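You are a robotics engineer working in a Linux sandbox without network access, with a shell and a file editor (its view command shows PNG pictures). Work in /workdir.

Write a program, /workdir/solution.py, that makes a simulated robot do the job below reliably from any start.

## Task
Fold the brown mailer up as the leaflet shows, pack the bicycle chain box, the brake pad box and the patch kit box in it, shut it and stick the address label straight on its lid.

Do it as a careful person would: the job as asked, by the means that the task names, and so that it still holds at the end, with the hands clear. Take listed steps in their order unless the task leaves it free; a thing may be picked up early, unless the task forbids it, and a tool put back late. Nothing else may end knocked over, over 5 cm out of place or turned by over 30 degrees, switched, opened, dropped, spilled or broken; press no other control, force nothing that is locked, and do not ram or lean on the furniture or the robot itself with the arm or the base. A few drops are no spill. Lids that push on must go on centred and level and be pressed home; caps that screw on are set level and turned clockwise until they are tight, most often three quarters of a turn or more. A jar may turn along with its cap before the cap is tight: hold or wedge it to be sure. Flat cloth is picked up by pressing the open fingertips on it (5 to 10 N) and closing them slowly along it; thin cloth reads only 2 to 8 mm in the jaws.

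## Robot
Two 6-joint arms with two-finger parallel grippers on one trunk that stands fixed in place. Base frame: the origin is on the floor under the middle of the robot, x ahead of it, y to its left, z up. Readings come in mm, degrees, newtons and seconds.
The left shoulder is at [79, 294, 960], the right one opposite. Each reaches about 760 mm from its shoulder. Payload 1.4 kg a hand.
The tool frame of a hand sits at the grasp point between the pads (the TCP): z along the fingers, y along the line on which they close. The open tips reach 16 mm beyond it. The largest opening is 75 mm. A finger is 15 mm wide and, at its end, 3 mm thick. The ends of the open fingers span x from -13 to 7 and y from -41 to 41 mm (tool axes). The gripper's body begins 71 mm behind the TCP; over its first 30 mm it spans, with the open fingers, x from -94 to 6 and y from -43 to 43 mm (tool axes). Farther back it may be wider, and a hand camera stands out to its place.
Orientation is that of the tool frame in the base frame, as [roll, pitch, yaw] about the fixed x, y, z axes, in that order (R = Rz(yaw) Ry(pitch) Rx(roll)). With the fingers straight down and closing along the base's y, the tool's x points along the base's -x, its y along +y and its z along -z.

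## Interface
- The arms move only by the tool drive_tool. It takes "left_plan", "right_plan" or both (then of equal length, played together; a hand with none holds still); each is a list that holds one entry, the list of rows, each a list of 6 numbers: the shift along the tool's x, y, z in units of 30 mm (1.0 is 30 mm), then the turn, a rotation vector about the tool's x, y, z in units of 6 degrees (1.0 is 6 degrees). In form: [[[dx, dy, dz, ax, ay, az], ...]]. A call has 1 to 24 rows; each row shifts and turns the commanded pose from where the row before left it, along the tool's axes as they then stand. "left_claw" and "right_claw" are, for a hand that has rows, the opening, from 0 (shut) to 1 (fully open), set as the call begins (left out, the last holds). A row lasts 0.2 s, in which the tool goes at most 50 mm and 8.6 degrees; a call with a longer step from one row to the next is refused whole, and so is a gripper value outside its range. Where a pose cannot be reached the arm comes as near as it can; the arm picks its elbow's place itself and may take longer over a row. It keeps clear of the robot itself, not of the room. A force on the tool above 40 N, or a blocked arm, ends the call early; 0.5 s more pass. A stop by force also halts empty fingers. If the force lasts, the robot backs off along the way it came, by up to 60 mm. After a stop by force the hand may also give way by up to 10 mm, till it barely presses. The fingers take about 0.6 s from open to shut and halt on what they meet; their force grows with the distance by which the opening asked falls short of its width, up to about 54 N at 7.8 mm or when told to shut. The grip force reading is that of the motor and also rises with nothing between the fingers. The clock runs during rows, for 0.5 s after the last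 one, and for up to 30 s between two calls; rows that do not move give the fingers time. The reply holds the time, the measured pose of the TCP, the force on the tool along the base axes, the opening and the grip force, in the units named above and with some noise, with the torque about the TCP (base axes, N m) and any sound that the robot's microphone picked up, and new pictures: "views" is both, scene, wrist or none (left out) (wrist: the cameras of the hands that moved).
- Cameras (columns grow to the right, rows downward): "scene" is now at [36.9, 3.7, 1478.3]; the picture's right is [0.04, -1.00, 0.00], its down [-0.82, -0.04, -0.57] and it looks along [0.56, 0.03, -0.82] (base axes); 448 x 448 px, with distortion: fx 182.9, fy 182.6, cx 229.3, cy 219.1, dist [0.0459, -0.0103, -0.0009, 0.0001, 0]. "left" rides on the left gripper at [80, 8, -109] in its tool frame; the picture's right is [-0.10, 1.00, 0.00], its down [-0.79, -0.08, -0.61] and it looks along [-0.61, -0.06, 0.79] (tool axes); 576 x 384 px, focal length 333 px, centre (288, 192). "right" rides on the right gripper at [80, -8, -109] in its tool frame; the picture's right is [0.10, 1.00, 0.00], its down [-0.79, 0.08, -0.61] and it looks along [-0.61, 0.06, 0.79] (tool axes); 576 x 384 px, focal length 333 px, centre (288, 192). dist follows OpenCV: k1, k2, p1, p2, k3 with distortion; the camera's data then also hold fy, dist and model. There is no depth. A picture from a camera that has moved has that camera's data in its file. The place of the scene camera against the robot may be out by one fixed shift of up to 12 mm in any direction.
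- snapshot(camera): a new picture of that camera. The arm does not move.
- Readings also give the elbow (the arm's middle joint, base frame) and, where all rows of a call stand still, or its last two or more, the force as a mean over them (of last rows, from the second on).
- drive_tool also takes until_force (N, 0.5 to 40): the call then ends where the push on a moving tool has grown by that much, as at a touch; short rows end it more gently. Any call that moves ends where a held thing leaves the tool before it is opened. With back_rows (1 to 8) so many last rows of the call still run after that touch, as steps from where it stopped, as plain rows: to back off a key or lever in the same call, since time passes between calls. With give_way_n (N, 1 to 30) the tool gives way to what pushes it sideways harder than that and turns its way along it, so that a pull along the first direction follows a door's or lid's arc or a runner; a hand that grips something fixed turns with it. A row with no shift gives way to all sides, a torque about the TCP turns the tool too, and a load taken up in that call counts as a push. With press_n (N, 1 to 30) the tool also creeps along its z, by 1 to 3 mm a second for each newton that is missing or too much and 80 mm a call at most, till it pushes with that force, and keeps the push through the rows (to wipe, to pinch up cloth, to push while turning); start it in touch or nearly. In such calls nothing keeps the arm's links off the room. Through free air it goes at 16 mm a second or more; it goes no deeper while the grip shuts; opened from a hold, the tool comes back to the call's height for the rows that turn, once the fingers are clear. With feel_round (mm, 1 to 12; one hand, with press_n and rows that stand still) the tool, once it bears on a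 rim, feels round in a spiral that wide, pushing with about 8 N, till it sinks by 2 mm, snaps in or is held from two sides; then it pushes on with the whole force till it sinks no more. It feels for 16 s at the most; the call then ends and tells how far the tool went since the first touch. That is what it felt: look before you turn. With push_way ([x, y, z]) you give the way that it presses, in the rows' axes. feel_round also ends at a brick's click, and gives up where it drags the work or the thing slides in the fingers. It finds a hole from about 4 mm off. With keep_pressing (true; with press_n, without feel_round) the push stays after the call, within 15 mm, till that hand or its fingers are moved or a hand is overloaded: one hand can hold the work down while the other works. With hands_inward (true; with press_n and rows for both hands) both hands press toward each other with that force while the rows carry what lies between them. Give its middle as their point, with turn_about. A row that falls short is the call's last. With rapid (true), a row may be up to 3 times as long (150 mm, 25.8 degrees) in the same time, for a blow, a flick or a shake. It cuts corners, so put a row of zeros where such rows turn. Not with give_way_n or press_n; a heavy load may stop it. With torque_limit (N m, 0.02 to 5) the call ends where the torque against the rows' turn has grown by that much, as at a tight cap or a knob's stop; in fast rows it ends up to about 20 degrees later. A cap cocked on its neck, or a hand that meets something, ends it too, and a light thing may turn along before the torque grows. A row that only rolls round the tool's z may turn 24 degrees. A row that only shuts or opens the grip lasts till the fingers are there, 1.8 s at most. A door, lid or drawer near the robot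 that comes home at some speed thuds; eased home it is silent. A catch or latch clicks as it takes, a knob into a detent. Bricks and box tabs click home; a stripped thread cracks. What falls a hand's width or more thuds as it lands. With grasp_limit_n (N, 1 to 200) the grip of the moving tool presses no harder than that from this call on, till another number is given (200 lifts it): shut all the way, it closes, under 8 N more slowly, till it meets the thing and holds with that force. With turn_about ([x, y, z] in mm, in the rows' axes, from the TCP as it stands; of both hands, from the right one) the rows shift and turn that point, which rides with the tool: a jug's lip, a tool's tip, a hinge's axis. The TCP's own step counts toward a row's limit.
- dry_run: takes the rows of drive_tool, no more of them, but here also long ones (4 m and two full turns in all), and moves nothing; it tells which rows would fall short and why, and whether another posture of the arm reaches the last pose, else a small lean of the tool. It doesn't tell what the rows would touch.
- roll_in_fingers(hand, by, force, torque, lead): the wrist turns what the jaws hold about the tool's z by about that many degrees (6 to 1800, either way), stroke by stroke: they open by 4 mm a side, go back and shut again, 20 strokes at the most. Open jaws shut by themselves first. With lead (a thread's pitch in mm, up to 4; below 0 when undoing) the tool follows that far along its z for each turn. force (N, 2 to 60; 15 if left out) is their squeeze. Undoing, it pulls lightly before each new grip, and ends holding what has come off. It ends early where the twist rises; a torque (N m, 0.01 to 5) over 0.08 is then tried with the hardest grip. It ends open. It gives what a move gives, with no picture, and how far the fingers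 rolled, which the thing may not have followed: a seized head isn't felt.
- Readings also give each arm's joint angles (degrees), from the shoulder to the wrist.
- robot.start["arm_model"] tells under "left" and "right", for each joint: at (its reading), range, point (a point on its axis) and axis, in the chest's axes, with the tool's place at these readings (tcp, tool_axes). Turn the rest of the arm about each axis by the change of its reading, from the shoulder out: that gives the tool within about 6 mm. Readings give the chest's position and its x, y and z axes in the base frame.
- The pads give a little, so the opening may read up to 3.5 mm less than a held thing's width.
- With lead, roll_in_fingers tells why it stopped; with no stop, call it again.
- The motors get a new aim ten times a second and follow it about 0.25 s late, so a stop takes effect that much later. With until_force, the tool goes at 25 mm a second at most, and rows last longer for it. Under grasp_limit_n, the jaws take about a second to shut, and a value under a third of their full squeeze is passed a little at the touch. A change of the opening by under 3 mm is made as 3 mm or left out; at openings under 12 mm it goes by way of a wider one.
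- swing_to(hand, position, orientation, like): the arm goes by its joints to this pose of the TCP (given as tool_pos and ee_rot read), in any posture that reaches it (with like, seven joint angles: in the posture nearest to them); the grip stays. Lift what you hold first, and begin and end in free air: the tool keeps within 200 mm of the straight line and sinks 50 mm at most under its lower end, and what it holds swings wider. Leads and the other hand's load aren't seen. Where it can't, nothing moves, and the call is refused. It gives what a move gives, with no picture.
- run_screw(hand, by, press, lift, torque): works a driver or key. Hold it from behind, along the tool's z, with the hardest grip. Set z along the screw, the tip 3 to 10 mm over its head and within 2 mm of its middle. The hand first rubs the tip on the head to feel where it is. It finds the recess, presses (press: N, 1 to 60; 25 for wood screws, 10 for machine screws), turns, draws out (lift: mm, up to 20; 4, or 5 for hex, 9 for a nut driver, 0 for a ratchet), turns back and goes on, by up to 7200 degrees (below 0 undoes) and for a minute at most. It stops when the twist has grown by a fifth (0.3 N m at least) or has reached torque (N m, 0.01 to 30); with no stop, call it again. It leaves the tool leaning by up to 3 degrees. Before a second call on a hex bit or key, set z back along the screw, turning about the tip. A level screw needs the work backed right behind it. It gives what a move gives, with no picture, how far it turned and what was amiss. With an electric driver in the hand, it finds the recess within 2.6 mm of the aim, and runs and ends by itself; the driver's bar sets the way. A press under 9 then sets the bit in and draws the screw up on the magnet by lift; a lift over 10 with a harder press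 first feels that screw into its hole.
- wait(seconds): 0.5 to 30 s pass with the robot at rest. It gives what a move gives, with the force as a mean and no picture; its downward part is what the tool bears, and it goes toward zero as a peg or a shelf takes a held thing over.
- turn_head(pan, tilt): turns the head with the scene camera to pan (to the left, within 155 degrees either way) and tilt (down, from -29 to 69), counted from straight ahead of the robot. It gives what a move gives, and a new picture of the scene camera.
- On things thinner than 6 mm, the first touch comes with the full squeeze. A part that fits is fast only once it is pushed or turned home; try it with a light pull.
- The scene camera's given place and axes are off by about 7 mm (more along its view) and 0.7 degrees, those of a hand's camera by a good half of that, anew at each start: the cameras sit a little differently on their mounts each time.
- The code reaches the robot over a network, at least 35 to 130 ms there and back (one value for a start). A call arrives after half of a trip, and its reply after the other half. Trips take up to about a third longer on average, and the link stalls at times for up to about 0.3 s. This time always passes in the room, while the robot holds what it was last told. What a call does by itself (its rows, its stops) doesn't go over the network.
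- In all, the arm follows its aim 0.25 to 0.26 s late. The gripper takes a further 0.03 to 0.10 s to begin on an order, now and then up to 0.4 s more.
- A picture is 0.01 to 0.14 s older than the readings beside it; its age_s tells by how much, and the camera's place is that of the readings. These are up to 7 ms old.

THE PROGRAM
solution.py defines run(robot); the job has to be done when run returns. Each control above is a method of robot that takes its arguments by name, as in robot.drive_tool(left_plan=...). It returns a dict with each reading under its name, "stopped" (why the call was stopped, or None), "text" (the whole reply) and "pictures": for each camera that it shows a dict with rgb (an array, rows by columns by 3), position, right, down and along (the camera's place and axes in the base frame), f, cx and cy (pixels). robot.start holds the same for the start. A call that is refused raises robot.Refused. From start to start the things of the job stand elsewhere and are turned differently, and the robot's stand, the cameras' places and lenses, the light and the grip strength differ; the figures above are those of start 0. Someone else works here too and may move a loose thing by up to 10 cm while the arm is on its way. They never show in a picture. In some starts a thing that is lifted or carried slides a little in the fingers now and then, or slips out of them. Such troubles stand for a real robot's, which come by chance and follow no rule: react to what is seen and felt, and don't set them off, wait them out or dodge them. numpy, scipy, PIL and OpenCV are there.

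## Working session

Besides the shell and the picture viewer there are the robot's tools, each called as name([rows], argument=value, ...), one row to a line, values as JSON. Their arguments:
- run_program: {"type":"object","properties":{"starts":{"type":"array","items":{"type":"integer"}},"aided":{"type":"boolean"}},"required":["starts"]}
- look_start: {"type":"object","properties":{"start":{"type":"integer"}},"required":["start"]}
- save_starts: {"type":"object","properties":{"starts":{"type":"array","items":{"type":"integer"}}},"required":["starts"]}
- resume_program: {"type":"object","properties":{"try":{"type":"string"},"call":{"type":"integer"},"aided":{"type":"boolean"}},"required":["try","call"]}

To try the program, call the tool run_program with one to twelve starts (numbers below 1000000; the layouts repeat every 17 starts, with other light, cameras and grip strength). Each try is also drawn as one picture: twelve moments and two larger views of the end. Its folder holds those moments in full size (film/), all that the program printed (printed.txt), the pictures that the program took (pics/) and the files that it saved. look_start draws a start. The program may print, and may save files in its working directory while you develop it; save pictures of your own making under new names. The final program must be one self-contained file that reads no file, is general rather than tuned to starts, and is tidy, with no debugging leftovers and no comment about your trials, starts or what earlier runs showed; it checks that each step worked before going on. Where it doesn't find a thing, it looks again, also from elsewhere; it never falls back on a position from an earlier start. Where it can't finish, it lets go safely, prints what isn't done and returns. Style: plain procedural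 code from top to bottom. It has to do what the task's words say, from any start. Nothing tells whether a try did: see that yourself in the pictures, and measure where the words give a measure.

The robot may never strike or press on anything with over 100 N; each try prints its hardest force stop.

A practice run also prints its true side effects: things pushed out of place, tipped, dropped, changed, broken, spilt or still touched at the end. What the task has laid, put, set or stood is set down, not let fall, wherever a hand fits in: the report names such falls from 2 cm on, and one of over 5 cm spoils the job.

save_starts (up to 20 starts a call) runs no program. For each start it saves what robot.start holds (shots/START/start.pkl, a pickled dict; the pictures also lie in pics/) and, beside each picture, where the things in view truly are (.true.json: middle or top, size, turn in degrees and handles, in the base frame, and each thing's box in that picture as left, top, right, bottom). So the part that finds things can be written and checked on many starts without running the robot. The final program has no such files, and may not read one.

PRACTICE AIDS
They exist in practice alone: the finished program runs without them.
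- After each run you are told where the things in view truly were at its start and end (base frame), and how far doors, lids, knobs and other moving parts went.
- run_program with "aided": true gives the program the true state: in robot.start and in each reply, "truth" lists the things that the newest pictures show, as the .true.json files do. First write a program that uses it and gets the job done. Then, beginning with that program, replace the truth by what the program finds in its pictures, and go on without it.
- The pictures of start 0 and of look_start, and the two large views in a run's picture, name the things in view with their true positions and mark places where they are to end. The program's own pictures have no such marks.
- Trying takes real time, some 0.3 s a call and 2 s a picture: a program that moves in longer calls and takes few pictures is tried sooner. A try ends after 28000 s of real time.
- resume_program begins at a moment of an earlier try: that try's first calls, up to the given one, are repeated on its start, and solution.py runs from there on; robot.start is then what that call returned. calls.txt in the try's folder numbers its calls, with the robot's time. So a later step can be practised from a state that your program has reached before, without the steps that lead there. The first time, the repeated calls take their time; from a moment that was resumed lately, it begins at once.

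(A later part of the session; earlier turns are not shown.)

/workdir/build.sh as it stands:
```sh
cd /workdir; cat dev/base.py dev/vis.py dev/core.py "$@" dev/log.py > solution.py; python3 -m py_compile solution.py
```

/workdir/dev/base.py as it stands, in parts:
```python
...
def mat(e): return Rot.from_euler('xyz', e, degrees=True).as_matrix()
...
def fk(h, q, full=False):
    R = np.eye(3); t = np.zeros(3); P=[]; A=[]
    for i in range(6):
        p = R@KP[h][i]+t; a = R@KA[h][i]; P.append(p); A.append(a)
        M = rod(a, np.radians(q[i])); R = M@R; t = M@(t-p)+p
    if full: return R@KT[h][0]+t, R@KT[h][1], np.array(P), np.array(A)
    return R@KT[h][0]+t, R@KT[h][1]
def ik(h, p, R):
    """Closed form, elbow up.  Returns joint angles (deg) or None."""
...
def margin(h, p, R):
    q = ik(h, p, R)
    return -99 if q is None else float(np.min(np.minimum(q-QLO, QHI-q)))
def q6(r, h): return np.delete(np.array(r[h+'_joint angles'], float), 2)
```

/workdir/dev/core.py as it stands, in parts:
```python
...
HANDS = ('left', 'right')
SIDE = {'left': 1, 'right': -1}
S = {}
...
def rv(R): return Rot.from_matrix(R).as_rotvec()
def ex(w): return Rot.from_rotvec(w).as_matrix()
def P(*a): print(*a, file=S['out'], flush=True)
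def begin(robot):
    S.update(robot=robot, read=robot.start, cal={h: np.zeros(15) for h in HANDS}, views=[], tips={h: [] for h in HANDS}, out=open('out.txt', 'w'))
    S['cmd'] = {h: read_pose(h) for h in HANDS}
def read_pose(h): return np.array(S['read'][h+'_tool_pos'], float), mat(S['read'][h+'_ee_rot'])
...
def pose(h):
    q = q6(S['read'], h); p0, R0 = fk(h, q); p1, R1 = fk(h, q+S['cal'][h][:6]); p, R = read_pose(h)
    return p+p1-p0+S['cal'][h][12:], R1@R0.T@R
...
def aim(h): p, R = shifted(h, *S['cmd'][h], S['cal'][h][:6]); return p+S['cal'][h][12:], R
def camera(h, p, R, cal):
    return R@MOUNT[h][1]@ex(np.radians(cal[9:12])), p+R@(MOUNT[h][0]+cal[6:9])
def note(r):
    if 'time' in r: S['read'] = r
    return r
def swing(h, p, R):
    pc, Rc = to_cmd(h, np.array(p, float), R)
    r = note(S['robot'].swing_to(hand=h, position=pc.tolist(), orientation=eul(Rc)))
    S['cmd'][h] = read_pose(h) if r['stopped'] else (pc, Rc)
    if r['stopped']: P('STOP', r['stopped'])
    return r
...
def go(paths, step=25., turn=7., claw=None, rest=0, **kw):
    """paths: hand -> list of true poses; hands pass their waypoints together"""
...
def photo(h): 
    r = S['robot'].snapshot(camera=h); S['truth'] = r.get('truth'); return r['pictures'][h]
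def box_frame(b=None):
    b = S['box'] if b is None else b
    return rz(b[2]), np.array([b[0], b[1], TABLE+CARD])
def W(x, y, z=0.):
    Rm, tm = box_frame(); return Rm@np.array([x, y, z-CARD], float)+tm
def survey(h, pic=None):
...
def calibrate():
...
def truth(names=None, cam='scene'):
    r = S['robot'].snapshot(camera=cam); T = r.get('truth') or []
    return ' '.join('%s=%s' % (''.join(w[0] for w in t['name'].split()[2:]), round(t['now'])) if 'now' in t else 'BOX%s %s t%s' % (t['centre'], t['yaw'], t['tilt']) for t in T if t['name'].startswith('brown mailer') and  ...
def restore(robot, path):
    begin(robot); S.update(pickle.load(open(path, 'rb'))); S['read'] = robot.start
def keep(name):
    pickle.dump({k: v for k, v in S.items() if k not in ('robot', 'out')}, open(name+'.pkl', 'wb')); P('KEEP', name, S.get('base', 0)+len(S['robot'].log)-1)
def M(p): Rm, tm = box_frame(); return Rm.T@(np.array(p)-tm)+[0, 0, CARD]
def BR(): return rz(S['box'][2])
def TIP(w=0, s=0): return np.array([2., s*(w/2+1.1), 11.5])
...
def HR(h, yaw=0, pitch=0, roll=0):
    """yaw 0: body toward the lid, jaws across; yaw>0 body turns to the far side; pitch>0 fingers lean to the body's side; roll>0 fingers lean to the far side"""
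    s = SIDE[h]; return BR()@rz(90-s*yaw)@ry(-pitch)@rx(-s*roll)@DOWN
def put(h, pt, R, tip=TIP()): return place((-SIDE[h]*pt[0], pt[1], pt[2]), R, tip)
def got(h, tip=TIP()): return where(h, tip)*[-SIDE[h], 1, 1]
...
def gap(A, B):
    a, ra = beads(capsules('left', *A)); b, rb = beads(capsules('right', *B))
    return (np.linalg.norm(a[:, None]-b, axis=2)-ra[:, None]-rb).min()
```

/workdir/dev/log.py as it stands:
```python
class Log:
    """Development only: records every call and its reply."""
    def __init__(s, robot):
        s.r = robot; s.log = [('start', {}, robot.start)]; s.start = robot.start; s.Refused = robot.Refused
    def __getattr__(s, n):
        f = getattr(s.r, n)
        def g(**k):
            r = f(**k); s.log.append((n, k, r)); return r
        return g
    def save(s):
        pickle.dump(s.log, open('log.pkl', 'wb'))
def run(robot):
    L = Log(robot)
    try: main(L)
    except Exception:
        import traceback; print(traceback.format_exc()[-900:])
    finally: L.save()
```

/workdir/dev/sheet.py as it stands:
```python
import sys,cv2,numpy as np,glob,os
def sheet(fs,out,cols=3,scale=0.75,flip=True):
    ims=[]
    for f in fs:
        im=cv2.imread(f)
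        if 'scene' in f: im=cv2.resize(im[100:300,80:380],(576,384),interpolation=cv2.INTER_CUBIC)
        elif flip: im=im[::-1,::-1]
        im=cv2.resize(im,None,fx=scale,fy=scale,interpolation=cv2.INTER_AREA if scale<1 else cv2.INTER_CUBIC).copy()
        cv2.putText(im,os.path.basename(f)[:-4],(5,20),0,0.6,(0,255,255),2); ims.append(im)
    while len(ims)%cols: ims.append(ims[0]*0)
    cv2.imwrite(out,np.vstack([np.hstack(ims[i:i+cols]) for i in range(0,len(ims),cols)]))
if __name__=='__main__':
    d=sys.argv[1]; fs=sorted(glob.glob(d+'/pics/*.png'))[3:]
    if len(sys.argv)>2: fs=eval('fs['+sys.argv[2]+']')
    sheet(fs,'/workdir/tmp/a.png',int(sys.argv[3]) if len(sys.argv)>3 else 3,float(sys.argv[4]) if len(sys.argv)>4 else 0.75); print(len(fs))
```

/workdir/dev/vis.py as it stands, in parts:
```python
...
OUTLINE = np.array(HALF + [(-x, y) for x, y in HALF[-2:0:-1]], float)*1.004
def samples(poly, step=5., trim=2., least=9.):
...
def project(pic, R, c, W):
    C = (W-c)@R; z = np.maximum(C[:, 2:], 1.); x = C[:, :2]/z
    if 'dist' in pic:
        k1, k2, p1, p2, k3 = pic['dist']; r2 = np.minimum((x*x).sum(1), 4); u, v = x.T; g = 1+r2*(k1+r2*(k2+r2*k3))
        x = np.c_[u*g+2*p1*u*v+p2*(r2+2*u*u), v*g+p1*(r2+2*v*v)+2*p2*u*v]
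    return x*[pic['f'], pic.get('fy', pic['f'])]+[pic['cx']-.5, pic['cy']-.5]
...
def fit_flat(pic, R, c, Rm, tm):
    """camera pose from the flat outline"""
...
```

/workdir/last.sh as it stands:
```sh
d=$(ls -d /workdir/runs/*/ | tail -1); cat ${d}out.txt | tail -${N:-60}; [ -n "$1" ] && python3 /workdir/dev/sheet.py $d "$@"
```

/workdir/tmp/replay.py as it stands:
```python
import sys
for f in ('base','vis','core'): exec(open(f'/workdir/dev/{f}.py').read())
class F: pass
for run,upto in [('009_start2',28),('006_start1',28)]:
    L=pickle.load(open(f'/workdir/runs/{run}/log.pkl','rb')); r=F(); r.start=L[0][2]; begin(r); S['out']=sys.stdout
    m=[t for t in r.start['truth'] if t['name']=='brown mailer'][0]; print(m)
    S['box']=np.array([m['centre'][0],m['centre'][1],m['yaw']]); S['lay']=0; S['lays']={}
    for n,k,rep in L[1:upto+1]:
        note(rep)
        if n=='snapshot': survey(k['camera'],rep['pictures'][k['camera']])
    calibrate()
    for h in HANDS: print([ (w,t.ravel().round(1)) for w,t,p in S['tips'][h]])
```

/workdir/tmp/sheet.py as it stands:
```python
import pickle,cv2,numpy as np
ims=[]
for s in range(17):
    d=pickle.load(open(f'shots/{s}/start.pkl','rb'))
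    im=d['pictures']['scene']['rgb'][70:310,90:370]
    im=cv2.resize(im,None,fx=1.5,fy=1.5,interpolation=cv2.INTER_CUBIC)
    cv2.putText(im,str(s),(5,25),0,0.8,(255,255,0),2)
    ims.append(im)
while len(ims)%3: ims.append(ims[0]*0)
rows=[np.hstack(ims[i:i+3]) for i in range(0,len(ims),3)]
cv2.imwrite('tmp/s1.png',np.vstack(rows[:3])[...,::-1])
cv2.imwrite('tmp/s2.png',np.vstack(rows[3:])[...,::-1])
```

```bash
cd /workdir/tmp && cat > t4.py <<'E'
exec(open('replay.py').read().split('for run')[0])
for run,upto in [('009_start2',28),('006_start1',28)]:
    L=pickle.load(open(f'/workdir/runs/{run}/log.pkl','rb')); r=F(); r.start=L[0][2]; begin(r); S['out']=open('/dev/null','w')
    print(r.start['chest position'], r.start['chest axes'])
    m=[t for t in r.start['truth'] if t['name']=='brown mailer'][0]
    S['box']=np.array([m['centre'][0],m['centre'][1],m['yaw']]); S['lay']=0; S['lays']={}; tb=S['box'].copy()
    for n,k,rep in L[1:upto+1]:
        note(rep)
        if n=='snapshot':
            h=k['camera']; pic=rep['pictures'][h]; survey(h,pic); v=S['views'][-1]; Rm,tm=box_frame(tb)
            p,R=read_pose(h); Rc,c=camera(h,p,R,np.zeros(15))
            print(h,v['q'],'dp',v['dp'],'true-read cam',Rm@v['c']+tm-c,np.degrees(rv(Rm@v['R']@Rc.T)),'picpos-read',np.array(pic['position'])-c)
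E
python3 t4.py
```

```text
[-0.1, 0.2, 960.0] [[1.0, 0.0, 0.0], [0.0, 1.0, 0.0], [0.0, 0.0, 1.0]]
left [44.8 44.9 49.  78.5 97.  44.1] dp [ 0.  -0.  -0.2] true-read cam [ 2.3  9.2 -1.9] [2.1 2.8 0.4] picpos-read [ 0.   1.4 -0.1]
left [ 32.2  44.   55.3  73.7  83.3 -42.4] dp [ 0.1 -0.3  0.6] true-read cam [ 5.5 10.6 -3.9] [1.1 2.8 0.6] picpos-read [ 0.   1.4 -0.1]
left [ 20.9  22.1 102.3  35.2  63.5  11.4] dp [ 0.   0.5 -0.3] true-read cam [ 0.1  7.5 -1.6] [0.5 3.1 0.2] picpos-read [-0.2  0.8  0.1]
left [ 49.2  19.8 106.1  30.4 106.8   3.9] dp [ 0.1  0.4 -0.7] true-read cam [ 5.3 13.3 -3.3] [ 2.4  2.6 -0.1] picpos-read [0.2 1.2 0.2]
right [39.  42.4 52.6 81.  93.1 38.8] dp [-0.3  0.2 -0. ] true-read cam [ 5.1 -6.5 -0.5] [-4.6  3.1  1. ] picpos-read [ 0.1 -1.2  0.5]
right [ 31.3  42.3  56.9  77.4  86.7 -43.6] dp [ 0.2 -0.2  0.1] true-read cam [ 9.6 -3.8  3.4] [-4.6  2.9  1.1] picpos-read [-0.2 -1.2  0.5]
right [ 15.2  18.  107.8  37.   61.7   5.3] dp [0.2 0.4 0.3] true-read cam [ 4.8 -4.7  0.8] [-3.2  4.1  1. ] picpos-read [-0.1 -0.9  0.4]
right [ 45.8  11.8 116.7  27.  105.3   0.9] dp [-0.2 -0.4 -0.5] true-read cam [  8.2 -11.4   0.6] [-5.4  2.5  0.4] picpos-read [ 0.2 -1.   0.4]
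[-0.0, 0.1, 960.1] [[1.0, 0.0, 0.0], [0.0, 1.0, 0.0], [0.0, 0.0, 1.0]]
left [50.1 31.9 69.3 74.9 93.4 49.6] dp [ 0.  0. -0.] true-read cam [-1.3 -2.5 -3.9] [ 2.3 -1.2 -0.3] picpos-read [-1.2  0.6 -0.1]
left [ 41.3  29.4  77.8  69.   87.2 -33.5] dp [ 0.4 -0.1  0.1] true-read cam [-2.8 -0.9  1.8] [ 1.6 -1.3 -0.2] picpos-read [-1.5  0.8 -0.1]
left [ 26.    3.2 126.   28.3  65.6  16.7] dp [-0.   0.1  0.1] true-read cam [-2.8  0.  -0.5] [ 2.1 -0.8  0.4] picpos-read [-1.3  0.3 -0.1]
left [ 61.2   8.1 120.2  31.7 111.1  16. ] dp [-0.3  0.1 -0. ] true-read cam [-1.2  2.3 -2.8] [ 1.9 -1.7  0.2] picpos-read [-1.1  0.7 -0.2]
right [48.3 28.1 75.4 72.6 93.5 48. ] dp [-0.3  0.1  0.2] true-read cam [12.6 -0.6 -6.6] [-3.   0.8  0.5] picpos-read [ 1.  -0.4  0.3]
right [ 39.2  26.7  81.9  67.7  87.  -35.9] dp [0.2 0.1 0.2] true-read cam [ 4.8  3.6 -3.7] [-2.4  0.8  0.3] picpos-read [ 0.8 -0.6  0.6]
right [ 22.5   1.5 127.7  29.7  64.3  13.4] dp [0.4 0.2 0.4] true-read cam [ 8.8  3.1 -3.7] [-2.2  1.4 -0.1] picpos-read [ 1.  -0.5  0.7]
right [ 59.4   4.3 124.7  30.2 110.5  14.1] dp [ 0.1  0.3 -0. ] true-read cam [12.4 -2.3 -5. ] [-3.2  0.1  0. ] picpos-read [ 1.  -0.5  0.1]
```

```bash
cd /workdir/tmp && cat > t5.py <<'E'
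exec(open('replay.py').read().split('for run')[0])
np.set_printoptions(precision=2)
rows=[]
for run in ('006_start1','009_start2'):
    L=pickle.load(open(f'/workdir/runs/{run}/log.pkl','rb')); cmd={}
    for n,k,r in L[1:]:
        if n=='swing_to': cmd[k['hand']]=(np.array(k['position']),mat(k['orientation']))
        if n=='drive_tool':
            for h in HANDS:
                if h+'_plan' in k and h in cmd:
                    p,R=cmd[h]
                    for row in k[h+'_plan'][0]: p=p+R@np.array(row[:3])*30; R=R@ex(np.radians(np.array(row[3:])*6))
                    cmd[h]=(p,R)
            if r['stopped']: cmd={}
            for h in cmd:
                q=q6(r,h); qc=ik(h,*cmd[h]); qr=ik(h,np.array(r[h+'_tool_pos']),mat(r[h+'_ee_rot']))
                p,R,Pj,A=fk(h,q,True); F=np.array(r.get(h+'_mean force',r[h+'_wrist_force'])); T=np.array(r[h+'_ft_torque'])
                tau=np.array([A[i]@(np.cross((p-Pj[i])/1000,F)+T) for i in range(6)])
                if qc is not None: rows.append(np.r_[np.radians(qr-qc),tau])
D=np.array(rows); print(len(D)); print(list(r.keys()))
for i in range(6):
    x,y=D[:,i],D[:,6+i]; k=(x@y)/(x@x); print(i,'k %.1f'%k,'res %.3f'%np.std(y-k*x),'range deg',np.degrees(np.percentile(x,[0,10,50,90,100])))
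E
python3 t5.py
```

```text
174
['stopped', 'text', 'taken', 'truth', 'pictures']
0 k 48.1 res 0.283 range deg [-2.68 -0.15  0.11  0.33  1.57]
1 k 64.2 res 0.449 range deg [-4.57 -2.66  0.1   0.31  0.81]
2 k 54.6 res 0.386 range deg [-1.07 -0.75  0.07  0.34  1.56]
3 k 11.0 res 0.308 range deg [-0.91 -0.27 -0.07  0.53  6.42]
4 k 11.5 res 0.115 range deg [-2.25 -1.52  0.26  0.54  1.15]
5 k 9.1 res 0.053 range deg [-0.73 -0.15  0.2   0.48  1.41]
```

```bash
cd /workdir/tmp && cat >> t5.py <<'E'
for d in D[np.abs(D[:,:6]).max(1)>np.radians(1.2)][::3]: print(np.degrees(d[:6]),d[6:],d[6:]/d[:6]*(abs(d[:6])>.01))
E
python3 t5.py | tail -n +9 | head -24
```

```text
[-0.04 -1.48 -0.47  1.81  0.01  0.1 ] [-0.09 -2.28 -0.64  0.7  -0.04 -0.01] [ 0.  88.4  0.  22.3 -0.  -0. ]
[ 0.02 -1.76  0.38  1.12 -0.23  0.28] [ 0.17 -1.13  0.04  0.56 -0.39  0.07] [ 0.   36.71  0.   28.58  0.    0.  ]
[ 0.04 -2.22 -0.07  1.49 -0.99  1.41] [ 0.97 -1.94  0.16  0.96 -0.56  0.32] [ 0.   50.14 -0.   36.79 32.68 12.89]
[ 0.19 -2.15 -0.14  1.82  0.49  0.33] [ 0.47 -3.11  0.63  0.33  0.17 -0.1 ] [ 0.   82.77 -0.   10.35  0.   -0.  ]
[-0.08 -2.99 -0.81  0.49 -1.57  0.5 ] [-0.46 -3.55 -1.12  0.01 -0.5   0.16] [ 0.   67.9  80.01  0.   18.21  0.  ]
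[-0.14 -2.95 -0.84  0.47 -1.91  0.46] [-0.65 -3.43 -1.01  0.06 -0.44  0.12] [ 0.   66.74 68.64  0.   13.29  0.  ]
[-0.19 -2.88 -0.88  0.4  -2.08  0.51] [-0.7  -3.19 -0.95  0.04 -0.39  0.12] [ 0.   63.27 61.96  0.   10.67  0.  ]
[-0.21 -2.86 -0.87  0.32 -2.13  0.59] [-0.46 -3.66 -1.26 -0.03 -0.56  0.18] [ 0.   73.27 82.72 -0.   15.09 17.81]
[-0.24 -2.75 -1.03  0.36 -2.24  0.58] [-0.35 -3.35 -1.26 -0.11 -0.49  0.16] [ 0.   69.71 70.18 -0.   12.41 16.04]
[-0.23 -2.73 -1.07  0.38 -2.24  0.58] [-0.89 -3.45 -1.16 -0.01 -0.39  0.12] [ 0.   72.38 62.07 -0.   10.03 12.24]
```

```bash
cd /workdir && cat >> dev/core.py <<'E'
STIFF = np.array([80, 80, 80, 18, 12, 12.]); STICK = np.array([.2, .3, .2, .3, .3, .3])
def pushing(h, pR, F, tip=TIP()):
    """the aim that makes the tip, resting at this pose, push with F"""
    p, R = pR; q = ik(h, p, R); _, _, J, A = fk(h, q, True)
    dq = np.degrees(np.einsum('ij,ij->i', A, np.cross((p+R@tip-J)/1000, F))/STIFF)
    return fk(h, q+dq+STICK*np.tanh(dq/.2))
E
cat > tmp/mkcal.py <<'E'
exec(open('/workdir/tmp/replay.py').read().split('for run')[0])
run='009_start2'; L=pickle.load(open(f'/workdir/runs/{run}/log.pkl','rb')); r=F(); r.start=L[0][2]; begin(r); S['out']=sys.stdout
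S['box']=np.array([465.,-18,-94]); S['lay']=0; S['lays']={}
for n,k,rep in L[1:29]:
    note(rep)
    if n=='snapshot': survey(k['camera'],rep['pictures'][k['camera']])
calibrate(); S['cmd']=pickle.load(open(f'/workdir/runs/{run}/cal.pkl','rb'))['cmd']; S['base']=28
pickle.dump({k:v for k,v in S.items() if k not in ('robot','out')},open('/workdir/tmp/cal2.pkl','wb'))
E
(cd tmp; python3 mkcal.py | tail -1)
cat > dev/e5.py <<'E'
def main(robot):
    restore(robot,'/workdir/tmp/cal2.pkl')
    Rr=HR('right',20,15,25); hp=put('right',(60,-10,CARD),Rr)
    swing('right',*put('right',(60,-10,60),Rr)); go({'right':[put('right',(60,-10,8),Rr),hp,pushing('right',hp,[0,0,-14])]},claw={'right':0},step=8,rest=2)
    P('right',got('right'),S['read']['right_mean force'],truth(cam='right'))
    h='left'; t=TIP(75,-1)+[4,0,0]
    def st(n): P(n,got(h,t),S['read']['left_wrist_force'],truth(cam='left'))
    R=HR(h,90,15,-25); X=60
    P('gap',gap(put(h,(X,-110,0),R,t),aim('right')),gap(put(h,(X,-30,40),R,t),aim('right')),margin(h,*put(h,(X,-110,0),R,t)))
    swing(h,*put(h,(X,-110,50),R,t))
    go({h:[put(h,(X,-109,30),R,t),put(h,(X,-109,-5),R,t)]},claw={h:75},step=12); st('down')
    go({h:[put(h,(X,-85,-5),R,t)]},step=6); st('in')
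    def arc(a,r): return put(h,(X,-49.2-r*np.cos(np.radians(a)),r*np.sin(np.radians(a))),R,t)
    go({h:[arc(a,38) for a in (10,20,30,40)]},step=4); st('40')
    go({h:[arc(10,45)]},step=6); st('back')
    go({h:[arc(a,42) for a in (40,60)]},step=6); st('60')
    go({h:[arc(25,45)]},step=6); st('back')
    go({h:[arc(a,42) for a in (50,70,90)]},step=6); st('90')
    go({h:[arc(a,45) for a in (40,)]},step=6); st('back')
    robot.wait(seconds=10); st('wait')
    go({h:[arc(a,45) for a in (70,90,120)]},step=6); st('120')
    go({h:[arc(a,45) for a in (90,50)]},step=6); st('back')
    robot.wait(seconds=10); st('wait')
    go({h:[arc(a,45) for a in (70,90,120)]},step=6); robot.wait(seconds=10); st('120 held')
    go({h:[arc(a,45) for a in (90,50)]},step=6); st('back')
    go({h:[put(h,(X,-100,90),R,t)]},step=12)
    keep('front')
E
sh build.sh dev/e5.py
```

```text
cal [-0.   0.4 -0.   2.9 -0.9 -0.5  3.5  2.7  0.8 -0.   0.3  0.  -0.6 -0.4 -2.9] [-0.1  0.5 -0.   4.2  1.7 -0.8  2.1 -1.1 -0.6  0.6 -0.2  0.   0.6  0.4 -3.2] [452.4 -22.7 -94.7] rms 0.66
```

resume_program(try="009_start2", call=28, aided=true)

```text
start 2: the program ran to its end; ended at 98 s after 34 calls; force stops 0; side effects: spares mailer is still touched; picture: runs/010_start2/film.png
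truly, at the start (base frame, mm): brown mailer middle [465.0, -18.0, 751.0], turned -94.0 degrees; bicycle chain box middle [426.0, 272.0, 760.0], turned 103.0 degrees; brown mailer inside top [469.0, -19.0, 753.0], turned -94.0 degrees; patch kit box middle [453.0, -437.0, 760.0], turned 0.0 degrees; address label middle [599.0, -314.0, 826.0], turned -80.0 degrees; brown mailer right front ear middle [382.0, -118.0, 751.0], turned to -0.0 degrees (shut 90.0, open 0.0); brown mailer right inner wall middle [452.0, -195.0, 751.0], turned to -0.0 degrees (shut 90.0, open 0.0); brown mailer right wall top middle [454.0, -165.0, 751.0], turned to -0.0 degrees (shut 90.0, open 0.0); brown mailer left front ear middle [398.0, 93.0, 751.0], turned to -0.0 degrees (shut 90.0, open 0.0); brown mailer right outer wall middle [456.0, -134.0, 751.0], turned to -0.0 degrees (shut 90.0, open 0.0); brown mailer front wall middle [389.0, -13.0, 751.0], turned to 0.0 degrees (shut 90.0, open 0.0); brown mailer left outer wall middle [474.0, 97.0, 751.0], turned to -0.0 degrees (shut 90.0, open 0.0); brown mailer left wall top middle [476.0, 128.0, 751.0], turned to -0.0 degrees (shut 90.0, open 0.0); brown mailer left inner wall middle [478.0, 158.0, 751.0], turned to -0.0 degrees (shut 90.0, open 0.0); brown mailer right back ear middle [532.0, -130.0, 751.0], turned to 0.0 degrees (shut 90.0, open 0.0); brown mailer left back ear middle [548.0, 82.0, 751.0], turned to 0.0 degrees (shut 90.0, open 0.0)
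truly, at the end (base frame, mm): brown mailer middle [465.0, -18.0, 751.0], turned -95.0 degrees; bicycle chain box middle [426.0, 272.0, 760.0], turned 103.0 degrees; brown mailer inside top [469.0, -19.0, 753.0], turned -95.0 degrees; brake pad box middle [596.0, 279.0, 759.0], turned 172.0 degrees; brown mailer right outer wall middle [456.0, -134.0, 752.0], turned to 0.0 degrees (shut 90.0, open 0.0); brown mailer right front ear middle [382.0, -118.0, 751.0], turned to 0.0 degrees (shut 90.0, open 0.0); brown mailer right wall top middle [454.0, -165.0, 752.0], turned to -0.0 degrees (shut 90.0, open 0.0); brown mailer right back ear middle [532.0, -130.0, 752.0], turned to 0.0 degrees (shut 90.0, open 0.0); brown mailer front wall middle [390.0, -12.0, 751.0], turned to 0.0 degrees (shut 90.0, open 0.0); brown mailer back wall middle [542.0, -24.0, 751.0], turned to 0.0 degrees (shut 90.0, open 0.0); brown mailer right inner wall middle [451.0, -195.0, 752.0], turned to -0.0 degrees (shut 90.0, open 0.0); brown mailer left front ear middle [399.0, 93.0, 752.0], turned to 0.0 degrees (shut 90.0, open 0.0); brown mailer left outer wall middle [475.0, 97.0, 751.0], turned to -0.0 degrees (shut 90.0, open 0.0); brown mailer left wall top middle [477.0, 128.0, 751.0], turned to 0.0 degrees (shut 90.0, open 0.0); brown mailer right lid wing middle [609.0, -127.0, 752.0], turned to 0.0 degrees (shut 90.0, open 0.0); brown mailer lid middle [616.0, -30.0, 751.0], turned to -0.0 degrees (shut 90.0, open 0.0)
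truly, parts that move: brown mailer right front ear turns from 90 (shut) to 0 (open) degrees: -0 at the start, -0 to -0 on the way, 0 at the end; brown mailer right inner wall turns from 90 (shut) to 0 (open) degrees: -0 at the start, -0 to -0 on the way, -0 at the end; brown mailer right wall top turns from 90 (shut) to 0 (open) degrees: -0 at the start, -0 to -0 on the way, -0 at the end; brown mailer left front ear turns from 90 (shut) to 0 (open) degrees: -0 at the start, -0 to -0 on the way, 0 at the end; brown mailer right outer wall turns from 90 (shut) to 0 (open) degrees: -0 at the start, -0 to -0 on the way, 0 at the end; brown mailer front wall turns from 90 (shut) to 0 (open) degrees: 0 at the start, 0 to 0 on the way, 0 at the end; brown mailer left outer wall turns from 90 (shut) to 0 (open) degrees: -0 at the start, -0 to -0 on the way, -0 at the end; brown mailer left wall top turns from 90 (shut) to 0 (open) degrees: -0 at the start, -0 to -0 on the way, 0 at the end
```

```bash
cd /workdir && sh last.sh
```

```text
right [ 60.5 -10.    1.4] [1.46, -1.05, 16.19] BOX[465.0, -18.0, 751.0] -94.0 t0 row=0 rfe=0 rwt=0 rbe=0 fw=0 bw=0 riw=0 rlw=0 l=0 low=0
gap 101.90979883425803 86.45304622350758 52.608632164931066
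down [  58.5 -108.9    3.5] [-3.8, 0.3, 9.5] BOX[465.0, -18.0, 751.0] -94.0 t0 row=0 lfe=0 fw=0 rfe=0 rwt=0 rbe=0 low=0 bw=0 riw=0 lwt=0 liw=0
in [  59.7 -107.2    2.9] [-11.2, 4.0, 11.4] BOX[465.0, -18.0, 751.0] -94.0 t0 row=0 lfe=0 fw=0 rfe=0 rwt=0 rbe=0 low=0 bw=0 riw=0 lwt=0 liw=0
40 [ 63.3 -87.8  18.1] [-1.5, 1.0, -0.4] BOX[466.0, -18.0, 751.0] -95.0 t0 row=0 lfe=0 fw=0 rfe=0 rwt=0 low=0 rbe=0 bw=0 lwt=0 riw=0 liw=0
back [ 61.1 -93.4   8.8] [0.1, -0.8, 0.1] BOX[466.0, -18.0, 751.0] -95.0 t0 row=0 lfe=0 fw=0 rfe=0 rwt=0 low=0 rbe=0 bw=0 lwt=0 riw=0 liw=0
60 [ 60.7 -72.4  32.8] [-1.6, -0.4, -0.5] BOX[466.0, -18.0, 751.0] -95.0 t0 row=0 lfe=0 rfe=0 rwt=0 low=0 rbe=0 fw=0 bw=0 lwt=0 riw=0 liw=0
back [ 61.1 -90.9  17.3] [1.1, -0.7, -0.9] BOX[466.0, -18.0, 751.0] -95.0 t0 row=0 lfe=0 fw=0 rfe=0 rwt=0 low=0 rbe=0 bw=0 lwt=0 riw=0 liw=0
90 [ 59.2 -50.8  43.1] [-3.3, 2.2, 0.4] BOX[466.0, -18.0, 751.0] -95.0 t0 row=0 rfe=0 rwt=0 low=0 rbe=0 fw=0 lfe=0 bw=0 riw=0 lwt=0 lbe=0
back [ 61.7 -83.3  26.5] [0.8, -1.6, -1.3] BOX[466.0, -18.0, 751.0] -95.0 t0 row=0 lfe=0 rfe=0 rwt=0 fw=0 low=0 rbe=0 bw=0 lwt=0 riw=0 liw=0
wait [ 61.7 -83.3  26.5] [0.8, -1.6, -1.3] BOX[466.0, -18.0, 751.0] -95.0 t0 row=0 lfe=0 rfe=0 rwt=0 fw=0 low=0 rbe=0 bw=0 lwt=0 riw=0 liw=0
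120 [ 59.  -26.6  40.9] [-0.8, 0.3, 0.3] BOX[466.0, -18.0, 751.0] -95.0 t0 row=0 rfe=0 rwt=0 low=0 rbe=0 fw=0 bw=0 lbe=0 lwt=0 riw=0 lfe=0
back [ 61.4 -78.   31.1] [0.9, 0.3, -0.4] BOX[466.0, -18.0, 751.0] -95.0 t0 row=0 lfe=0 rfe=0 rwt=0 low=0 fw=0 rbe=0 bw=0 lwt=0 riw=0 liw=0
wait [ 61.4 -78.   31.1] [0.9, 0.3, -0.4] BOX[466.0, -18.0, 751.0] -95.0 t0 row=0 lfe=0 rfe=0 rwt=0 low=0 fw=0 rbe=0 bw=0 lwt=0 riw=0 liw=0
120 held [ 59.3 -25.7  39.9] [-2.3, 1.8, 0.0] BOX[465.0, -18.0, 751.0] -95.0 t0 row=0 rfe=0 rwt=0 low=0 rbe=0 fw=0 bw=0 lbe=0 lwt=0 riw=0 lfe=0
back [ 61.  -78.9  31.4] [1.2, 0.2, -1.6] BOX[465.0, -18.0, 751.0] -95.0 t0 row=0 lfe=0 rfe=0 rwt=0 low=0 fw=0 rbe=0 bw=0 lwt=0 riw=0 liw=0
KEEP front 62
```

```bash
cd /workdir && python3 dev/sheet.py runs/010_start2 0:4 2 1.2
```

```text
4
```

View /workdir/tmp/a.png

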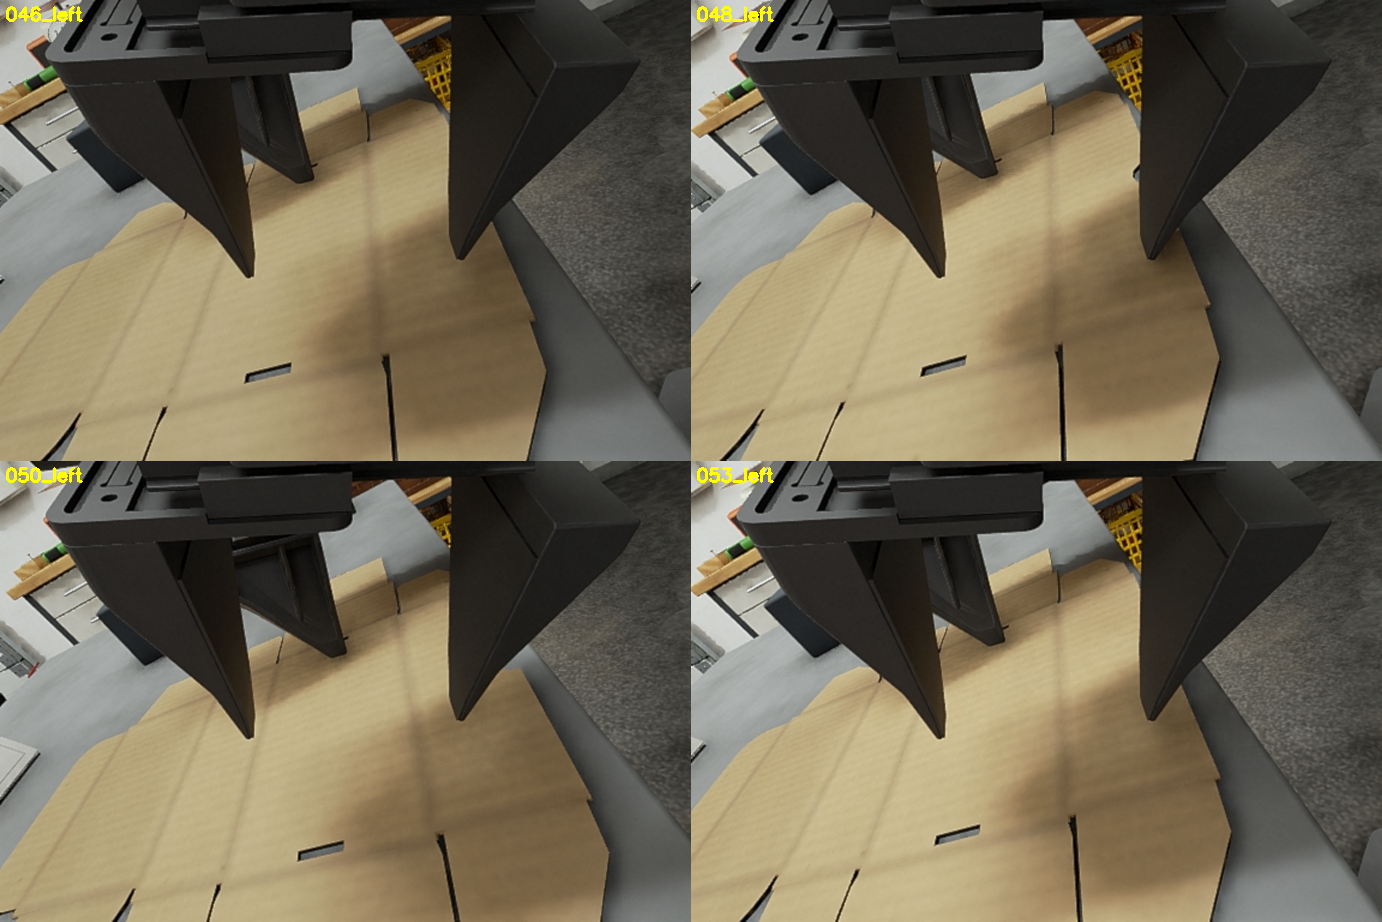

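```bash
cd /workdir/tmp && cat > t6.py <<'E'
exec(open('replay.py').read().split('for run')[0])
L=pickle.load(open('/workdir/runs/010_start2/log.pkl','rb')); r=F(); r.start=L[0][2]; restore(r,'/workdir/tmp/cal2.pkl'); S['out']=sys.stdout
for n,k,rep in L[1:16]:
    note(rep)
    if n=='snapshot':
        h=k['camera']; pic=rep['pictures'][h]; p,R=pose(h); Rc,c=camera(h,p,R,S['cal'][h]); f=fit_flat(pic,Rc,c,*box_frame())
        Rt=f[0]@(R.T@Rc).T; pt=f[1]-Rt@(R.T@(c-p)); t=TIP(75,-1)+[4,0,0] if h=='left' else TIP()
        print(h,len(f[2]),np.median(abs(f[2])).round(2),'model',M(p+R@t),'seen',M(pt+Rt@t),'rot',np.degrees(rv(Rt@R.T)),'q',q6(S['read'],h),S['read'][h+'_width'])
E
python3 t6.py
```

```text
right 123 0.11 model [ 60.5 -10.    1.4] seen [61.5 -7.2  7.2] rot [ 0.5 -0.2 -0.2] q [20.2 43.8 97.7 16.5 64.9  5.8] 0.0
left 92 0.07 model [ -58.5 -108.9    3.5] seen [ -59.4 -107.4    3.4] rot [ 0.2 -0.  -0.2] q [ 45.6  28.6 122.1  -2.8  96.7 -46.6] 74.9
left 78 0.05 model [ -59.7 -107.2    2.9] seen [ -59.  -107.1    3.4] rot [-0.1  0.2 -0.3] q [ 44.   30.5 117.6   3.4  93.6 -47.6] 74.9
left 56 0.05 model [-63.3 -87.8  18.1] seen [-63.5 -87.8  17.6] rot [ 0.1  0.  -0. ] q [ 42.4  29.6 115.    5.4  94.1 -49.3] 74.9
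left 66 0.04 model [-61.1 -93.4   8.8] seen [-63.1 -91.9   8.6] rot [0.2 0.1 0.3] q [ 43.6  29.6 118.6   0.1  95.5 -48.5] 74.9
left 68 0.05 model [-60.7 -72.4  32.8] seen [-61.  -72.9  32.2] rot [ 0.2  0.1 -0. ] q [ 41.8  29.  112.2   7.2  94.8 -49.9] 74.9
```

```bash
cd /workdir/tmp && cat >> t6.py <<'E'
        if h=='left':
            im=cv2.resize(pic['rgb'][...,::-1].copy(),None,fx=2,fy=2)
            for s in(-1,1):
                tp=pt+Rt@(TIP(75,s)+[4,0,0]); print('   ',s,M(tp),project(pic,f[0],f[1],tp[None]))
                cv2.circle(im,tuple((project(pic,f[0],f[1],tp[None])[0]*2+1).astype(int)),3,(0,0,255),-1)
            for q in samples(OUTLINE)[0]: cv2.circle(im,tuple((project(pic,f[0],f[1],W(*q,CARD)[None])[0]*2+1).astype(int)),2,(0,255,0),-1)
            cv2.imwrite('a.png',im[::-1,::-1]); print(M(f[1]),Rt); break
E
python3 t6.py
```

```text
right 123 0.11 model [ 60.5 -10.    1.4] seen [61.5 -7.2  7.2] rot [ 0.5 -0.2 -0.2] q [20.2 43.8 97.7 16.5 64.9  5.8] 0.0
left 92 0.07 model [ -58.5 -108.9    3.5] seen [ -59.4 -107.4    3.4] rot [ 0.2 -0.  -0.2] q [ 45.6  28.6 122.1  -2.8  96.7 -46.6] 74.9
    -1 [ -59.4 -107.4    3.4] [[190.8 170.6]]
    1 [-67.9 -37.6  35.3] [[369.2 155.8]]
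[-168.1 -114.4  108.9] [[ 0.1  0.9  0.4]
 [ 1.   0.  -0.3]
 [-0.3  0.4 -0.9]]
```

View /workdir/tmp/a.png

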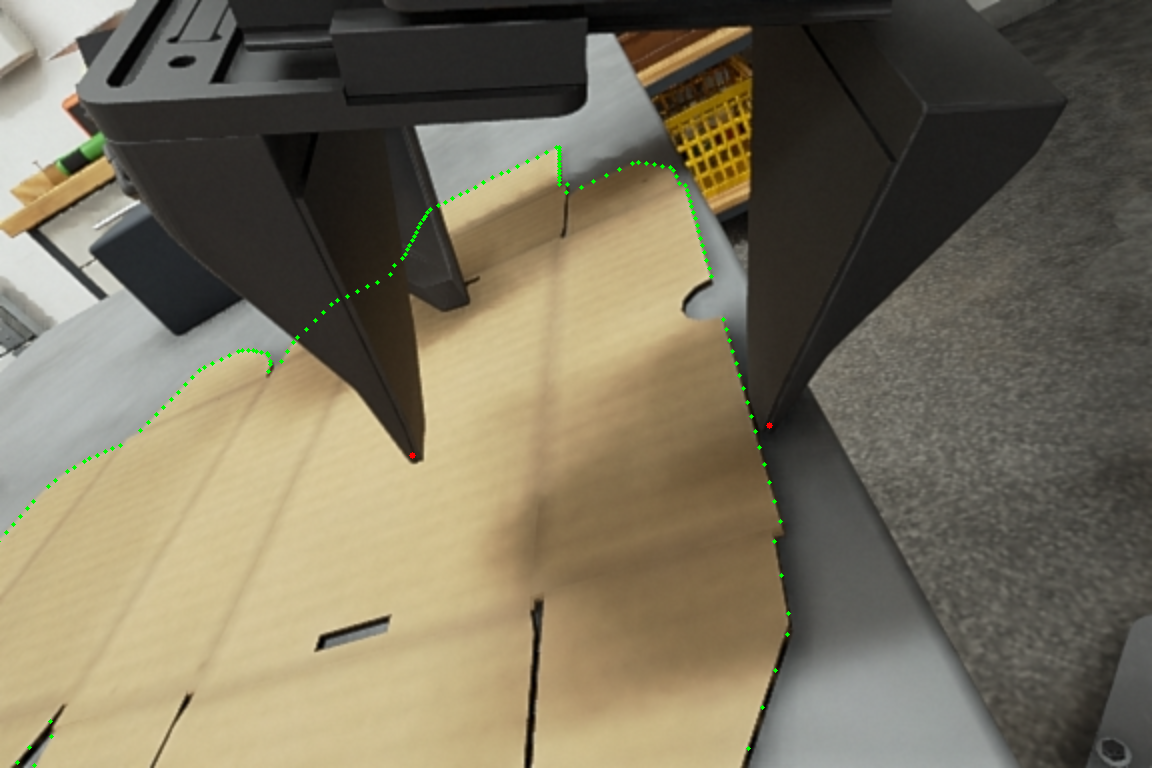

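```bash
cd /workdir && sed -i "s|sorted(glob.glob(d+'/pics/\*.png'))\[3:\]|[f for f in sorted(glob.glob(d+'/pics/*.png')) if '/000_' not in f]|" dev/sheet.py && cat >> dev/core.py <<'E'
def angles(T, only=None):
    d = {''.join(w[0] for w in t['name'].split()[2:]): round(t['now']) for t in T or [] if t['name'].startswith('brown mailer') and 'now' in t}
    b = [t for t in T or [] if t['name'] == 'brown mailer']
    return ' '.join('%s=%d' % (k, v) for k, v in sorted(d.items()) if (v if only is None else k in only))+(' B%s %d t%d' % (np.array(b[0]['centre']).astype(int), b[0]['yaw'], b[0]['tilt']) if b else '')
def seen(h, tip):
    pic = photo(h); p, R = pose(h); Rc, c = camera(h, p, R, S['cal'][h]); f = fit_flat(pic, Rc, c, *box_frame())
    if f is None: return None
    Rt = f[0]@(R.T@Rc).T; return M(f[1]-Rt@(R.T@(c-p))+Rt@tip)*[-SIDE[h], 1, 1]
E
cat > dev/e6.py <<'E'
def main(robot):
    restore(robot,'/workdir/tmp/cal2.pkl')
    Rr=HR('right',20,15,25); hp=put('right',(60,-10,3),Rr)
    swing('right',*put('right',(60,-10,60),Rr)); go({'right':[put('right',(60,-10,10),Rr),hp,pushing('right',hp,[0,0,-14])]},claw={'right':0},step=8,rest=2)
    h='left'; t=np.array([2,-39,14.5]); X=60
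    def st(n): s=seen(h,t); P(n,got(h,t),s,np.array(S['read']['left_mean force']),angles(S['truth']))
    for i,(pitch,roll) in enumerate([(0,-10),(0,-25),(0,-45),(-12,-25),(15,-45)]):
        R=HR(h,90,pitch,roll); P('--',pitch,roll,gap(put(h,(X,-100,0),R,t),aim('right')))
        if i==0: swing(h,*put(h,(X,-110,50),R,t))
        go({h:[put(h,(X,-110,30),R,t)]},claw={h:75}); d=put(h,(X,-108,0),R,t)
        go({h:[put(h,(X,-108,6),R,t),pushing(h,d,[0,0,-3],t)]},step=8,rest=2); st('down')
        e=put(h,(X,-105,0),R,t); fy=BR()@[0,1,0]
        go({h:[pushing(h,e,fy*10+[0,0,-2],t)]},step=6,rest=2); st('in')
        go({h:[pushing(h,put(h,(X,-105,6),R,t),fy*8+[0,0,1],t)]},step=3,rest=2); st('up')
        go({h:[put(h,(X,-112,12),R,t)]},step=6)
E
sh build.sh dev/e6.py
```

```text
(no output)
```

resume_program(try="009_start2", call=28, aided=true)

```text
start 2: the program ran to its end; ended at 98 s after 43 calls; force stops 0; side effects: spares mailer is still touched; picture: runs/011_start2/film.png
truly, at the start (base frame, mm): brown mailer middle [465.0, -18.0, 751.0], turned -94.0 degrees; bicycle chain box middle [426.0, 272.0, 760.0], turned 103.0 degrees; brown mailer inside top [469.0, -19.0, 753.0], turned -94.0 degrees; patch kit box middle [453.0, -437.0, 760.0], turned 0.0 degrees; address label middle [599.0, -314.0, 826.0], turned -80.0 degrees; brown mailer right front ear middle [382.0, -118.0, 751.0], turned to -0.0 degrees (shut 90.0, open 0.0); brown mailer right inner wall middle [452.0, -195.0, 751.0], turned to -0.0 degrees (shut 90.0, open 0.0); brown mailer right wall top middle [454.0, -165.0, 751.0], turned to -0.0 degrees (shut 90.0, open 0.0); brown mailer left front ear middle [398.0, 93.0, 751.0], turned to -0.0 degrees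 (shut 90.0, open 0.0); brown mailer right outer wall middle [456.0, -134.0, 751.0], turned to -0.0 degrees (shut 90.0, open 0.0); brown mailer front wall middle [389.0, -13.0, 751.0], turned to 0.0 degrees (shut 90.0, open 0.0); brown mailer left outer wall middle [474.0, 97.0, 751.0], turned to -0.0 degrees (shut 90.0, open 0.0); brown mailer left wall top middle [476.0, 128.0, 751.0], turned to -0.0 degrees (shut 90.0, open 0.0); brown mailer left inner wall middle [478.0, 158.0, 751.0], turned to -0.0 degrees (shut 90.0, open 0.0); brown mailer right back ear middle [532.0, -130.0, 751.0], turned to 0.0 degrees (shut 90.0, open 0.0); brown mailer left back ear middle [548.0, 82.0, 751.0], turned to 0.0 degrees (shut 90.0, open 0.0)
truly, at the end (base frame, mm): brown mailer middle [477.0, -21.0, 751.0], turned -102.0 degrees; bicycle chain box middle [426.0, 272.0, 760.0], turned 103.0 degrees; brown mailer inside top [481.0, -22.0, 753.0], turned -102.0 degrees; brake pad box middle [596.0, 279.0, 759.0], turned 172.0 degrees; patch kit box middle [453.0, -437.0, 760.0], turned 0.0 degrees; brown mailer right outer wall middle [453.0, -135.0, 752.0], turned to 0.0 degrees (shut 90.0, open 0.0); brown mailer left front ear middle [425.0, 98.0, 752.0], turned to 0.0 degrees (shut 90.0, open 0.0); brown mailer right front ear middle [382.0, -110.0, 752.0], turned to 0.0 degrees (shut 90.0, open 0.0); brown mailer front wall middle [402.0, -6.0, 752.0], turned to 0.0 degrees (shut 90.0, open 0.0); brown mailer right wall top middle [447.0, -165.0, 752.0], turned to -0.0 degrees (shut 90.0, open 0.0); brown mailer right back ear middle [529.0, -141.0, 752.0], turned to 0.0 degrees (shut 90.0, open 0.0); brown mailer back wall middle [552.0, -37.0, 752.0], turned to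 0.0 degrees (shut 90.0, open 0.0); brown mailer right inner wall middle [441.0, -195.0, 752.0], turned to -0.0 degrees (shut 90.0, open 0.0); brown mailer left outer wall middle [501.0, 92.0, 752.0], turned to 0.0 degrees (shut 90.0, open 0.0); brown mailer left wall top middle [507.0, 122.0, 752.0], turned to -0.0 degrees (shut 90.0, open 0.0); brown mailer right lid wing middle [606.0, -147.0, 752.0], turned to 0.0 degrees (shut 90.0, open 0.0)
truly, parts that move: brown mailer right front ear turns from 90 (shut) to 0 (open) degrees: -0 at the start, -0 to -0 on the way, 0 at the end; brown mailer right inner wall turns from 90 (shut) to 0 (open) degrees: -0 at the start, -0 to -0 on the way, -0 at the end; brown mailer right wall top turns from 90 (shut) to 0 (open) degrees: -0 at the start, -0 to -0 on the way, -0 at the end; brown mailer left front ear turns from 90 (shut) to 0 (open) degrees: -0 at the start, -0 to -0 on the way, 0 at the end; brown mailer right outer wall turns from 90 (shut) to 0 (open) degrees: -0 at the start, -0 to -0 on the way, 0 at the end; brown mailer front wall turns from 90 (shut) to 0 (open) degrees: 0 at the start, 0 to 0 on the way, 0 at the end; brown mailer left outer wall turns from 90 (shut) to 0 (open) degrees: -0 at the start, -0 to -0 on the way, 0 at the end; brown mailer left wall top turns from 90 (shut) to 0 (open) degrees: -0 at the start, -0 to -0 on the way, -0 at the end
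```

```bash
cd /workdir && sh last.sh
```

```text
-- 0 -10 52.27609209548089
down [  58.2 -111.4    0.8] [  60.6 -109.1    3.5] [ 0.2 -1.4  6.5]  B[465 -18 751] -94 t0
in [ 56.7 -53.   13.8] None [-0.7  0.5 -0.1]  B[477 -22 751] -102 t0
up [ 57.2 -57.4  23. ] [ 53.4 -74.9  21.5] [-0.1  0.5 -0.8]  B[477 -22 751] -102 t0
-- 0 -25 68.0274163320374
down [  61.1 -111.4    1.2] [  49.  -128.1    0.5] [-0.6 -0.4  6.8]  B[477 -22 751] -102 t0
in [ 55.2 -61.3  20.2] [ 49.3 -78.7  18.8] [-0.7  0.3 -0.5]  B[477 -22 751] -102 t0
up [ 55.2 -63.5  27.4] [ 50.4 -80.4  25.6] [ 0.2  0.5 -1.4]  B[477 -22 751] -102 t0
-- 0 -45 89.6927482912221
down [  60.1 -110.6    1.7] [  48.6 -126.1    0.8] [-2.   0.   6.6]  B[477 -22 751] -102 t0
in [ 55.5 -76.3  20.2] [ 47.3 -92.9  18.6] [-0.4 -0.  -0.5]  B[477 -22 751] -102 t0
up [ 54.5 -75.4  29.1] [ 47.9 -91.2  27.3] [ 0.8 -0.2 -1.4]  B[477 -22 751] -102 t0
-- -12 -25 41.5871486505914
down [  58.5 -110.3    3.4] [  54.6 -192.1   -1. ] [-2.2  1.5  6. ]  B[477 -22 751] -102 t0
in [ 53.5 -63.7  16.9] [ 47.4 -80.6  14.6] [ 1.  -1.7 -1. ]  B[477 -22 751] -102 t0
up [ 55.2 -66.9  24.5] [ 50.  -83.3  22.5] [ 0.8 -0.5 -1.3]  B[477 -22 751] -102 t0
-- 15 -45 119.21356794941761
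down [  59.4 -112.7    2.1] [  29.5 -108.4  -21.4] [-4.2  2.5  9.9]  B[477 -21 751] -102 t0
in [ 58.2 -73.7  24.7] [ 49.2 -91.4  23.3] [-0.6  0.3 -0.3]  B[477 -21 751] -102 t0
up [ 54.8 -71.9  35.3] [ 47.8 -88.2  33.6] [ 0.6  0.3 -1.9]  B[477 -21 751] -102 t0
```

```bash
cd /workdir && sed -i 's/^def TIP(w=0, s=0): .*/def TIP(w=0, s=0): return np.array([0., s*(w\/2+1.7), 15.])/' dev/core.py && cat > tmp/t7.py <<'E'
exec(open('/workdir/tmp/replay.py').read().split('for run')[0])
S.update(pickle.load(open('/workdir/tmp/cal2.pkl','rb')))
h='left'; t=TIP(75,-1)
for hy,hp_,hr in [(0,0,30),(0,10,40),(30,10,30),(60,20,20),(90,25,0),(90,25,15),(45,20,35),(-20,0,40),(-30,10,45)]:
    H=put('right',(0,42,2),HR('right',hy,hp_,hr))
    print(hy,hp_,hr,'margin %.0f'%margin('right',*H),[round(gap(put(h,(50,y,z),HR(h,90,0,-8),t),H)) if margin('right',*H)>-99 else 0 for y,z in[(-105,0),(-85,30),(-50,45),(-25,40)]])
E
cd tmp; python3 t7.py
```

```text
0 0 30 margin 49 [3, 9, 15, 10]
0 10 40 margin 56 [23, 38, 29, 16]
30 10 30 margin 33 [52, 50, 30, 12]
60 20 20 margin 29 [52, 40, 23, 1]
90 25 0 margin 49 [31, 12, -14, -39]
90 25 15 margin 7 [49, 36, 9, -14]
45 20 35 margin 29 [66, 56, 37, 19]
-20 0 40 margin 61 [-12, 10, 17, 16]
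-30 10 45 margin 58 [-3, 19, 24, 19]
```

```bash
cd /workdir && cat > dev/e7.py <<'E'
def main(robot):
    restore(robot,'/workdir/tmp/cal2.pkl')
    Rr=HR('right',45,20,35); hp=put('right',(0,38,4),Rr)
    swing('right',*put('right',(0,38,60),Rr)); go({'right':[put('right',(0,38,10),Rr),hp,pushing('right',hp,[0,0,-20])]},claw={'right':0},step=8,rest=2)
    P(got('right'),S['read']['right_mean force'])
    h='left'; t=TIP(75,-1); X=45
    def st(n): photo(h); P(n,got(h,t),np.array(S['read']['left_wrist_force']),angles(S['truth']))
    R=HR(h,90,0,-8)
    swing(h,*put(h,(X,-110,50),R,t))
    go({h:[put(h,(X,-108,30),R,t)]},claw={h:75}); d=put(h,(X,-107,0),R,t)
    go({h:[put(h,(X,-107,6),R,t),pushing(h,d,[0,0,-1.5],t)]},step=8,rest=2); st('down')
    def pt(a,r): return put(h,(X,-49.2-r*np.cos(np.radians(a)),r*np.sin(np.radians(a))),R,t)
    def ps(a,N,T): c,s=np.cos(np.radians(a)),np.sin(np.radians(a)); return pushing(h,pt(a,56.5),BR()@[.2*N,N*c+T*s,-N*s+T*c],t)
    go({h:[ps(0,5,-1.5)]},step=5,rest=2); st('in')
    go({h:[ps(0,5,0),ps(5,5,1.5)]},step=2,rest=2); st('5')
    go({h:[ps(15,5,1.5)]},step=3,rest=2); st('15')
    go({h:[ps(30,3,1.5)]},step=3,rest=2); st('30')
    arc=pt
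    go({h:[arc(45,45),arc(60,42)]},step=6); st('60')
    go({h:[arc(25,45)]},step=6); st('back')
    go({h:[arc(a,42) for a in (50,70,90)]},step=6); st('90')
    go({h:[arc(a,45) for a in (40,)]},step=6); st('back')
    robot.wait(seconds=10); st('wait')
    go({h:[arc(a,45) for a in (70,90,120)]},step=6); st('120')
    go({h:[arc(a,45) for a in (90,50)]},step=6); st('back')
    robot.wait(seconds=10); st('wait')
    go({h:[arc(a,45) for a in (70,90,120)]},step=6); robot.wait(seconds=10); st('120 held')
    go({h:[arc(a,45) for a in (90,50)]},step=6); st('back')
    go({h:[put(h,(X,-100,90),R,t)]},step=12)
    keep('front')
E
sh build.sh dev/e7.py
```

```text
(no output)
```

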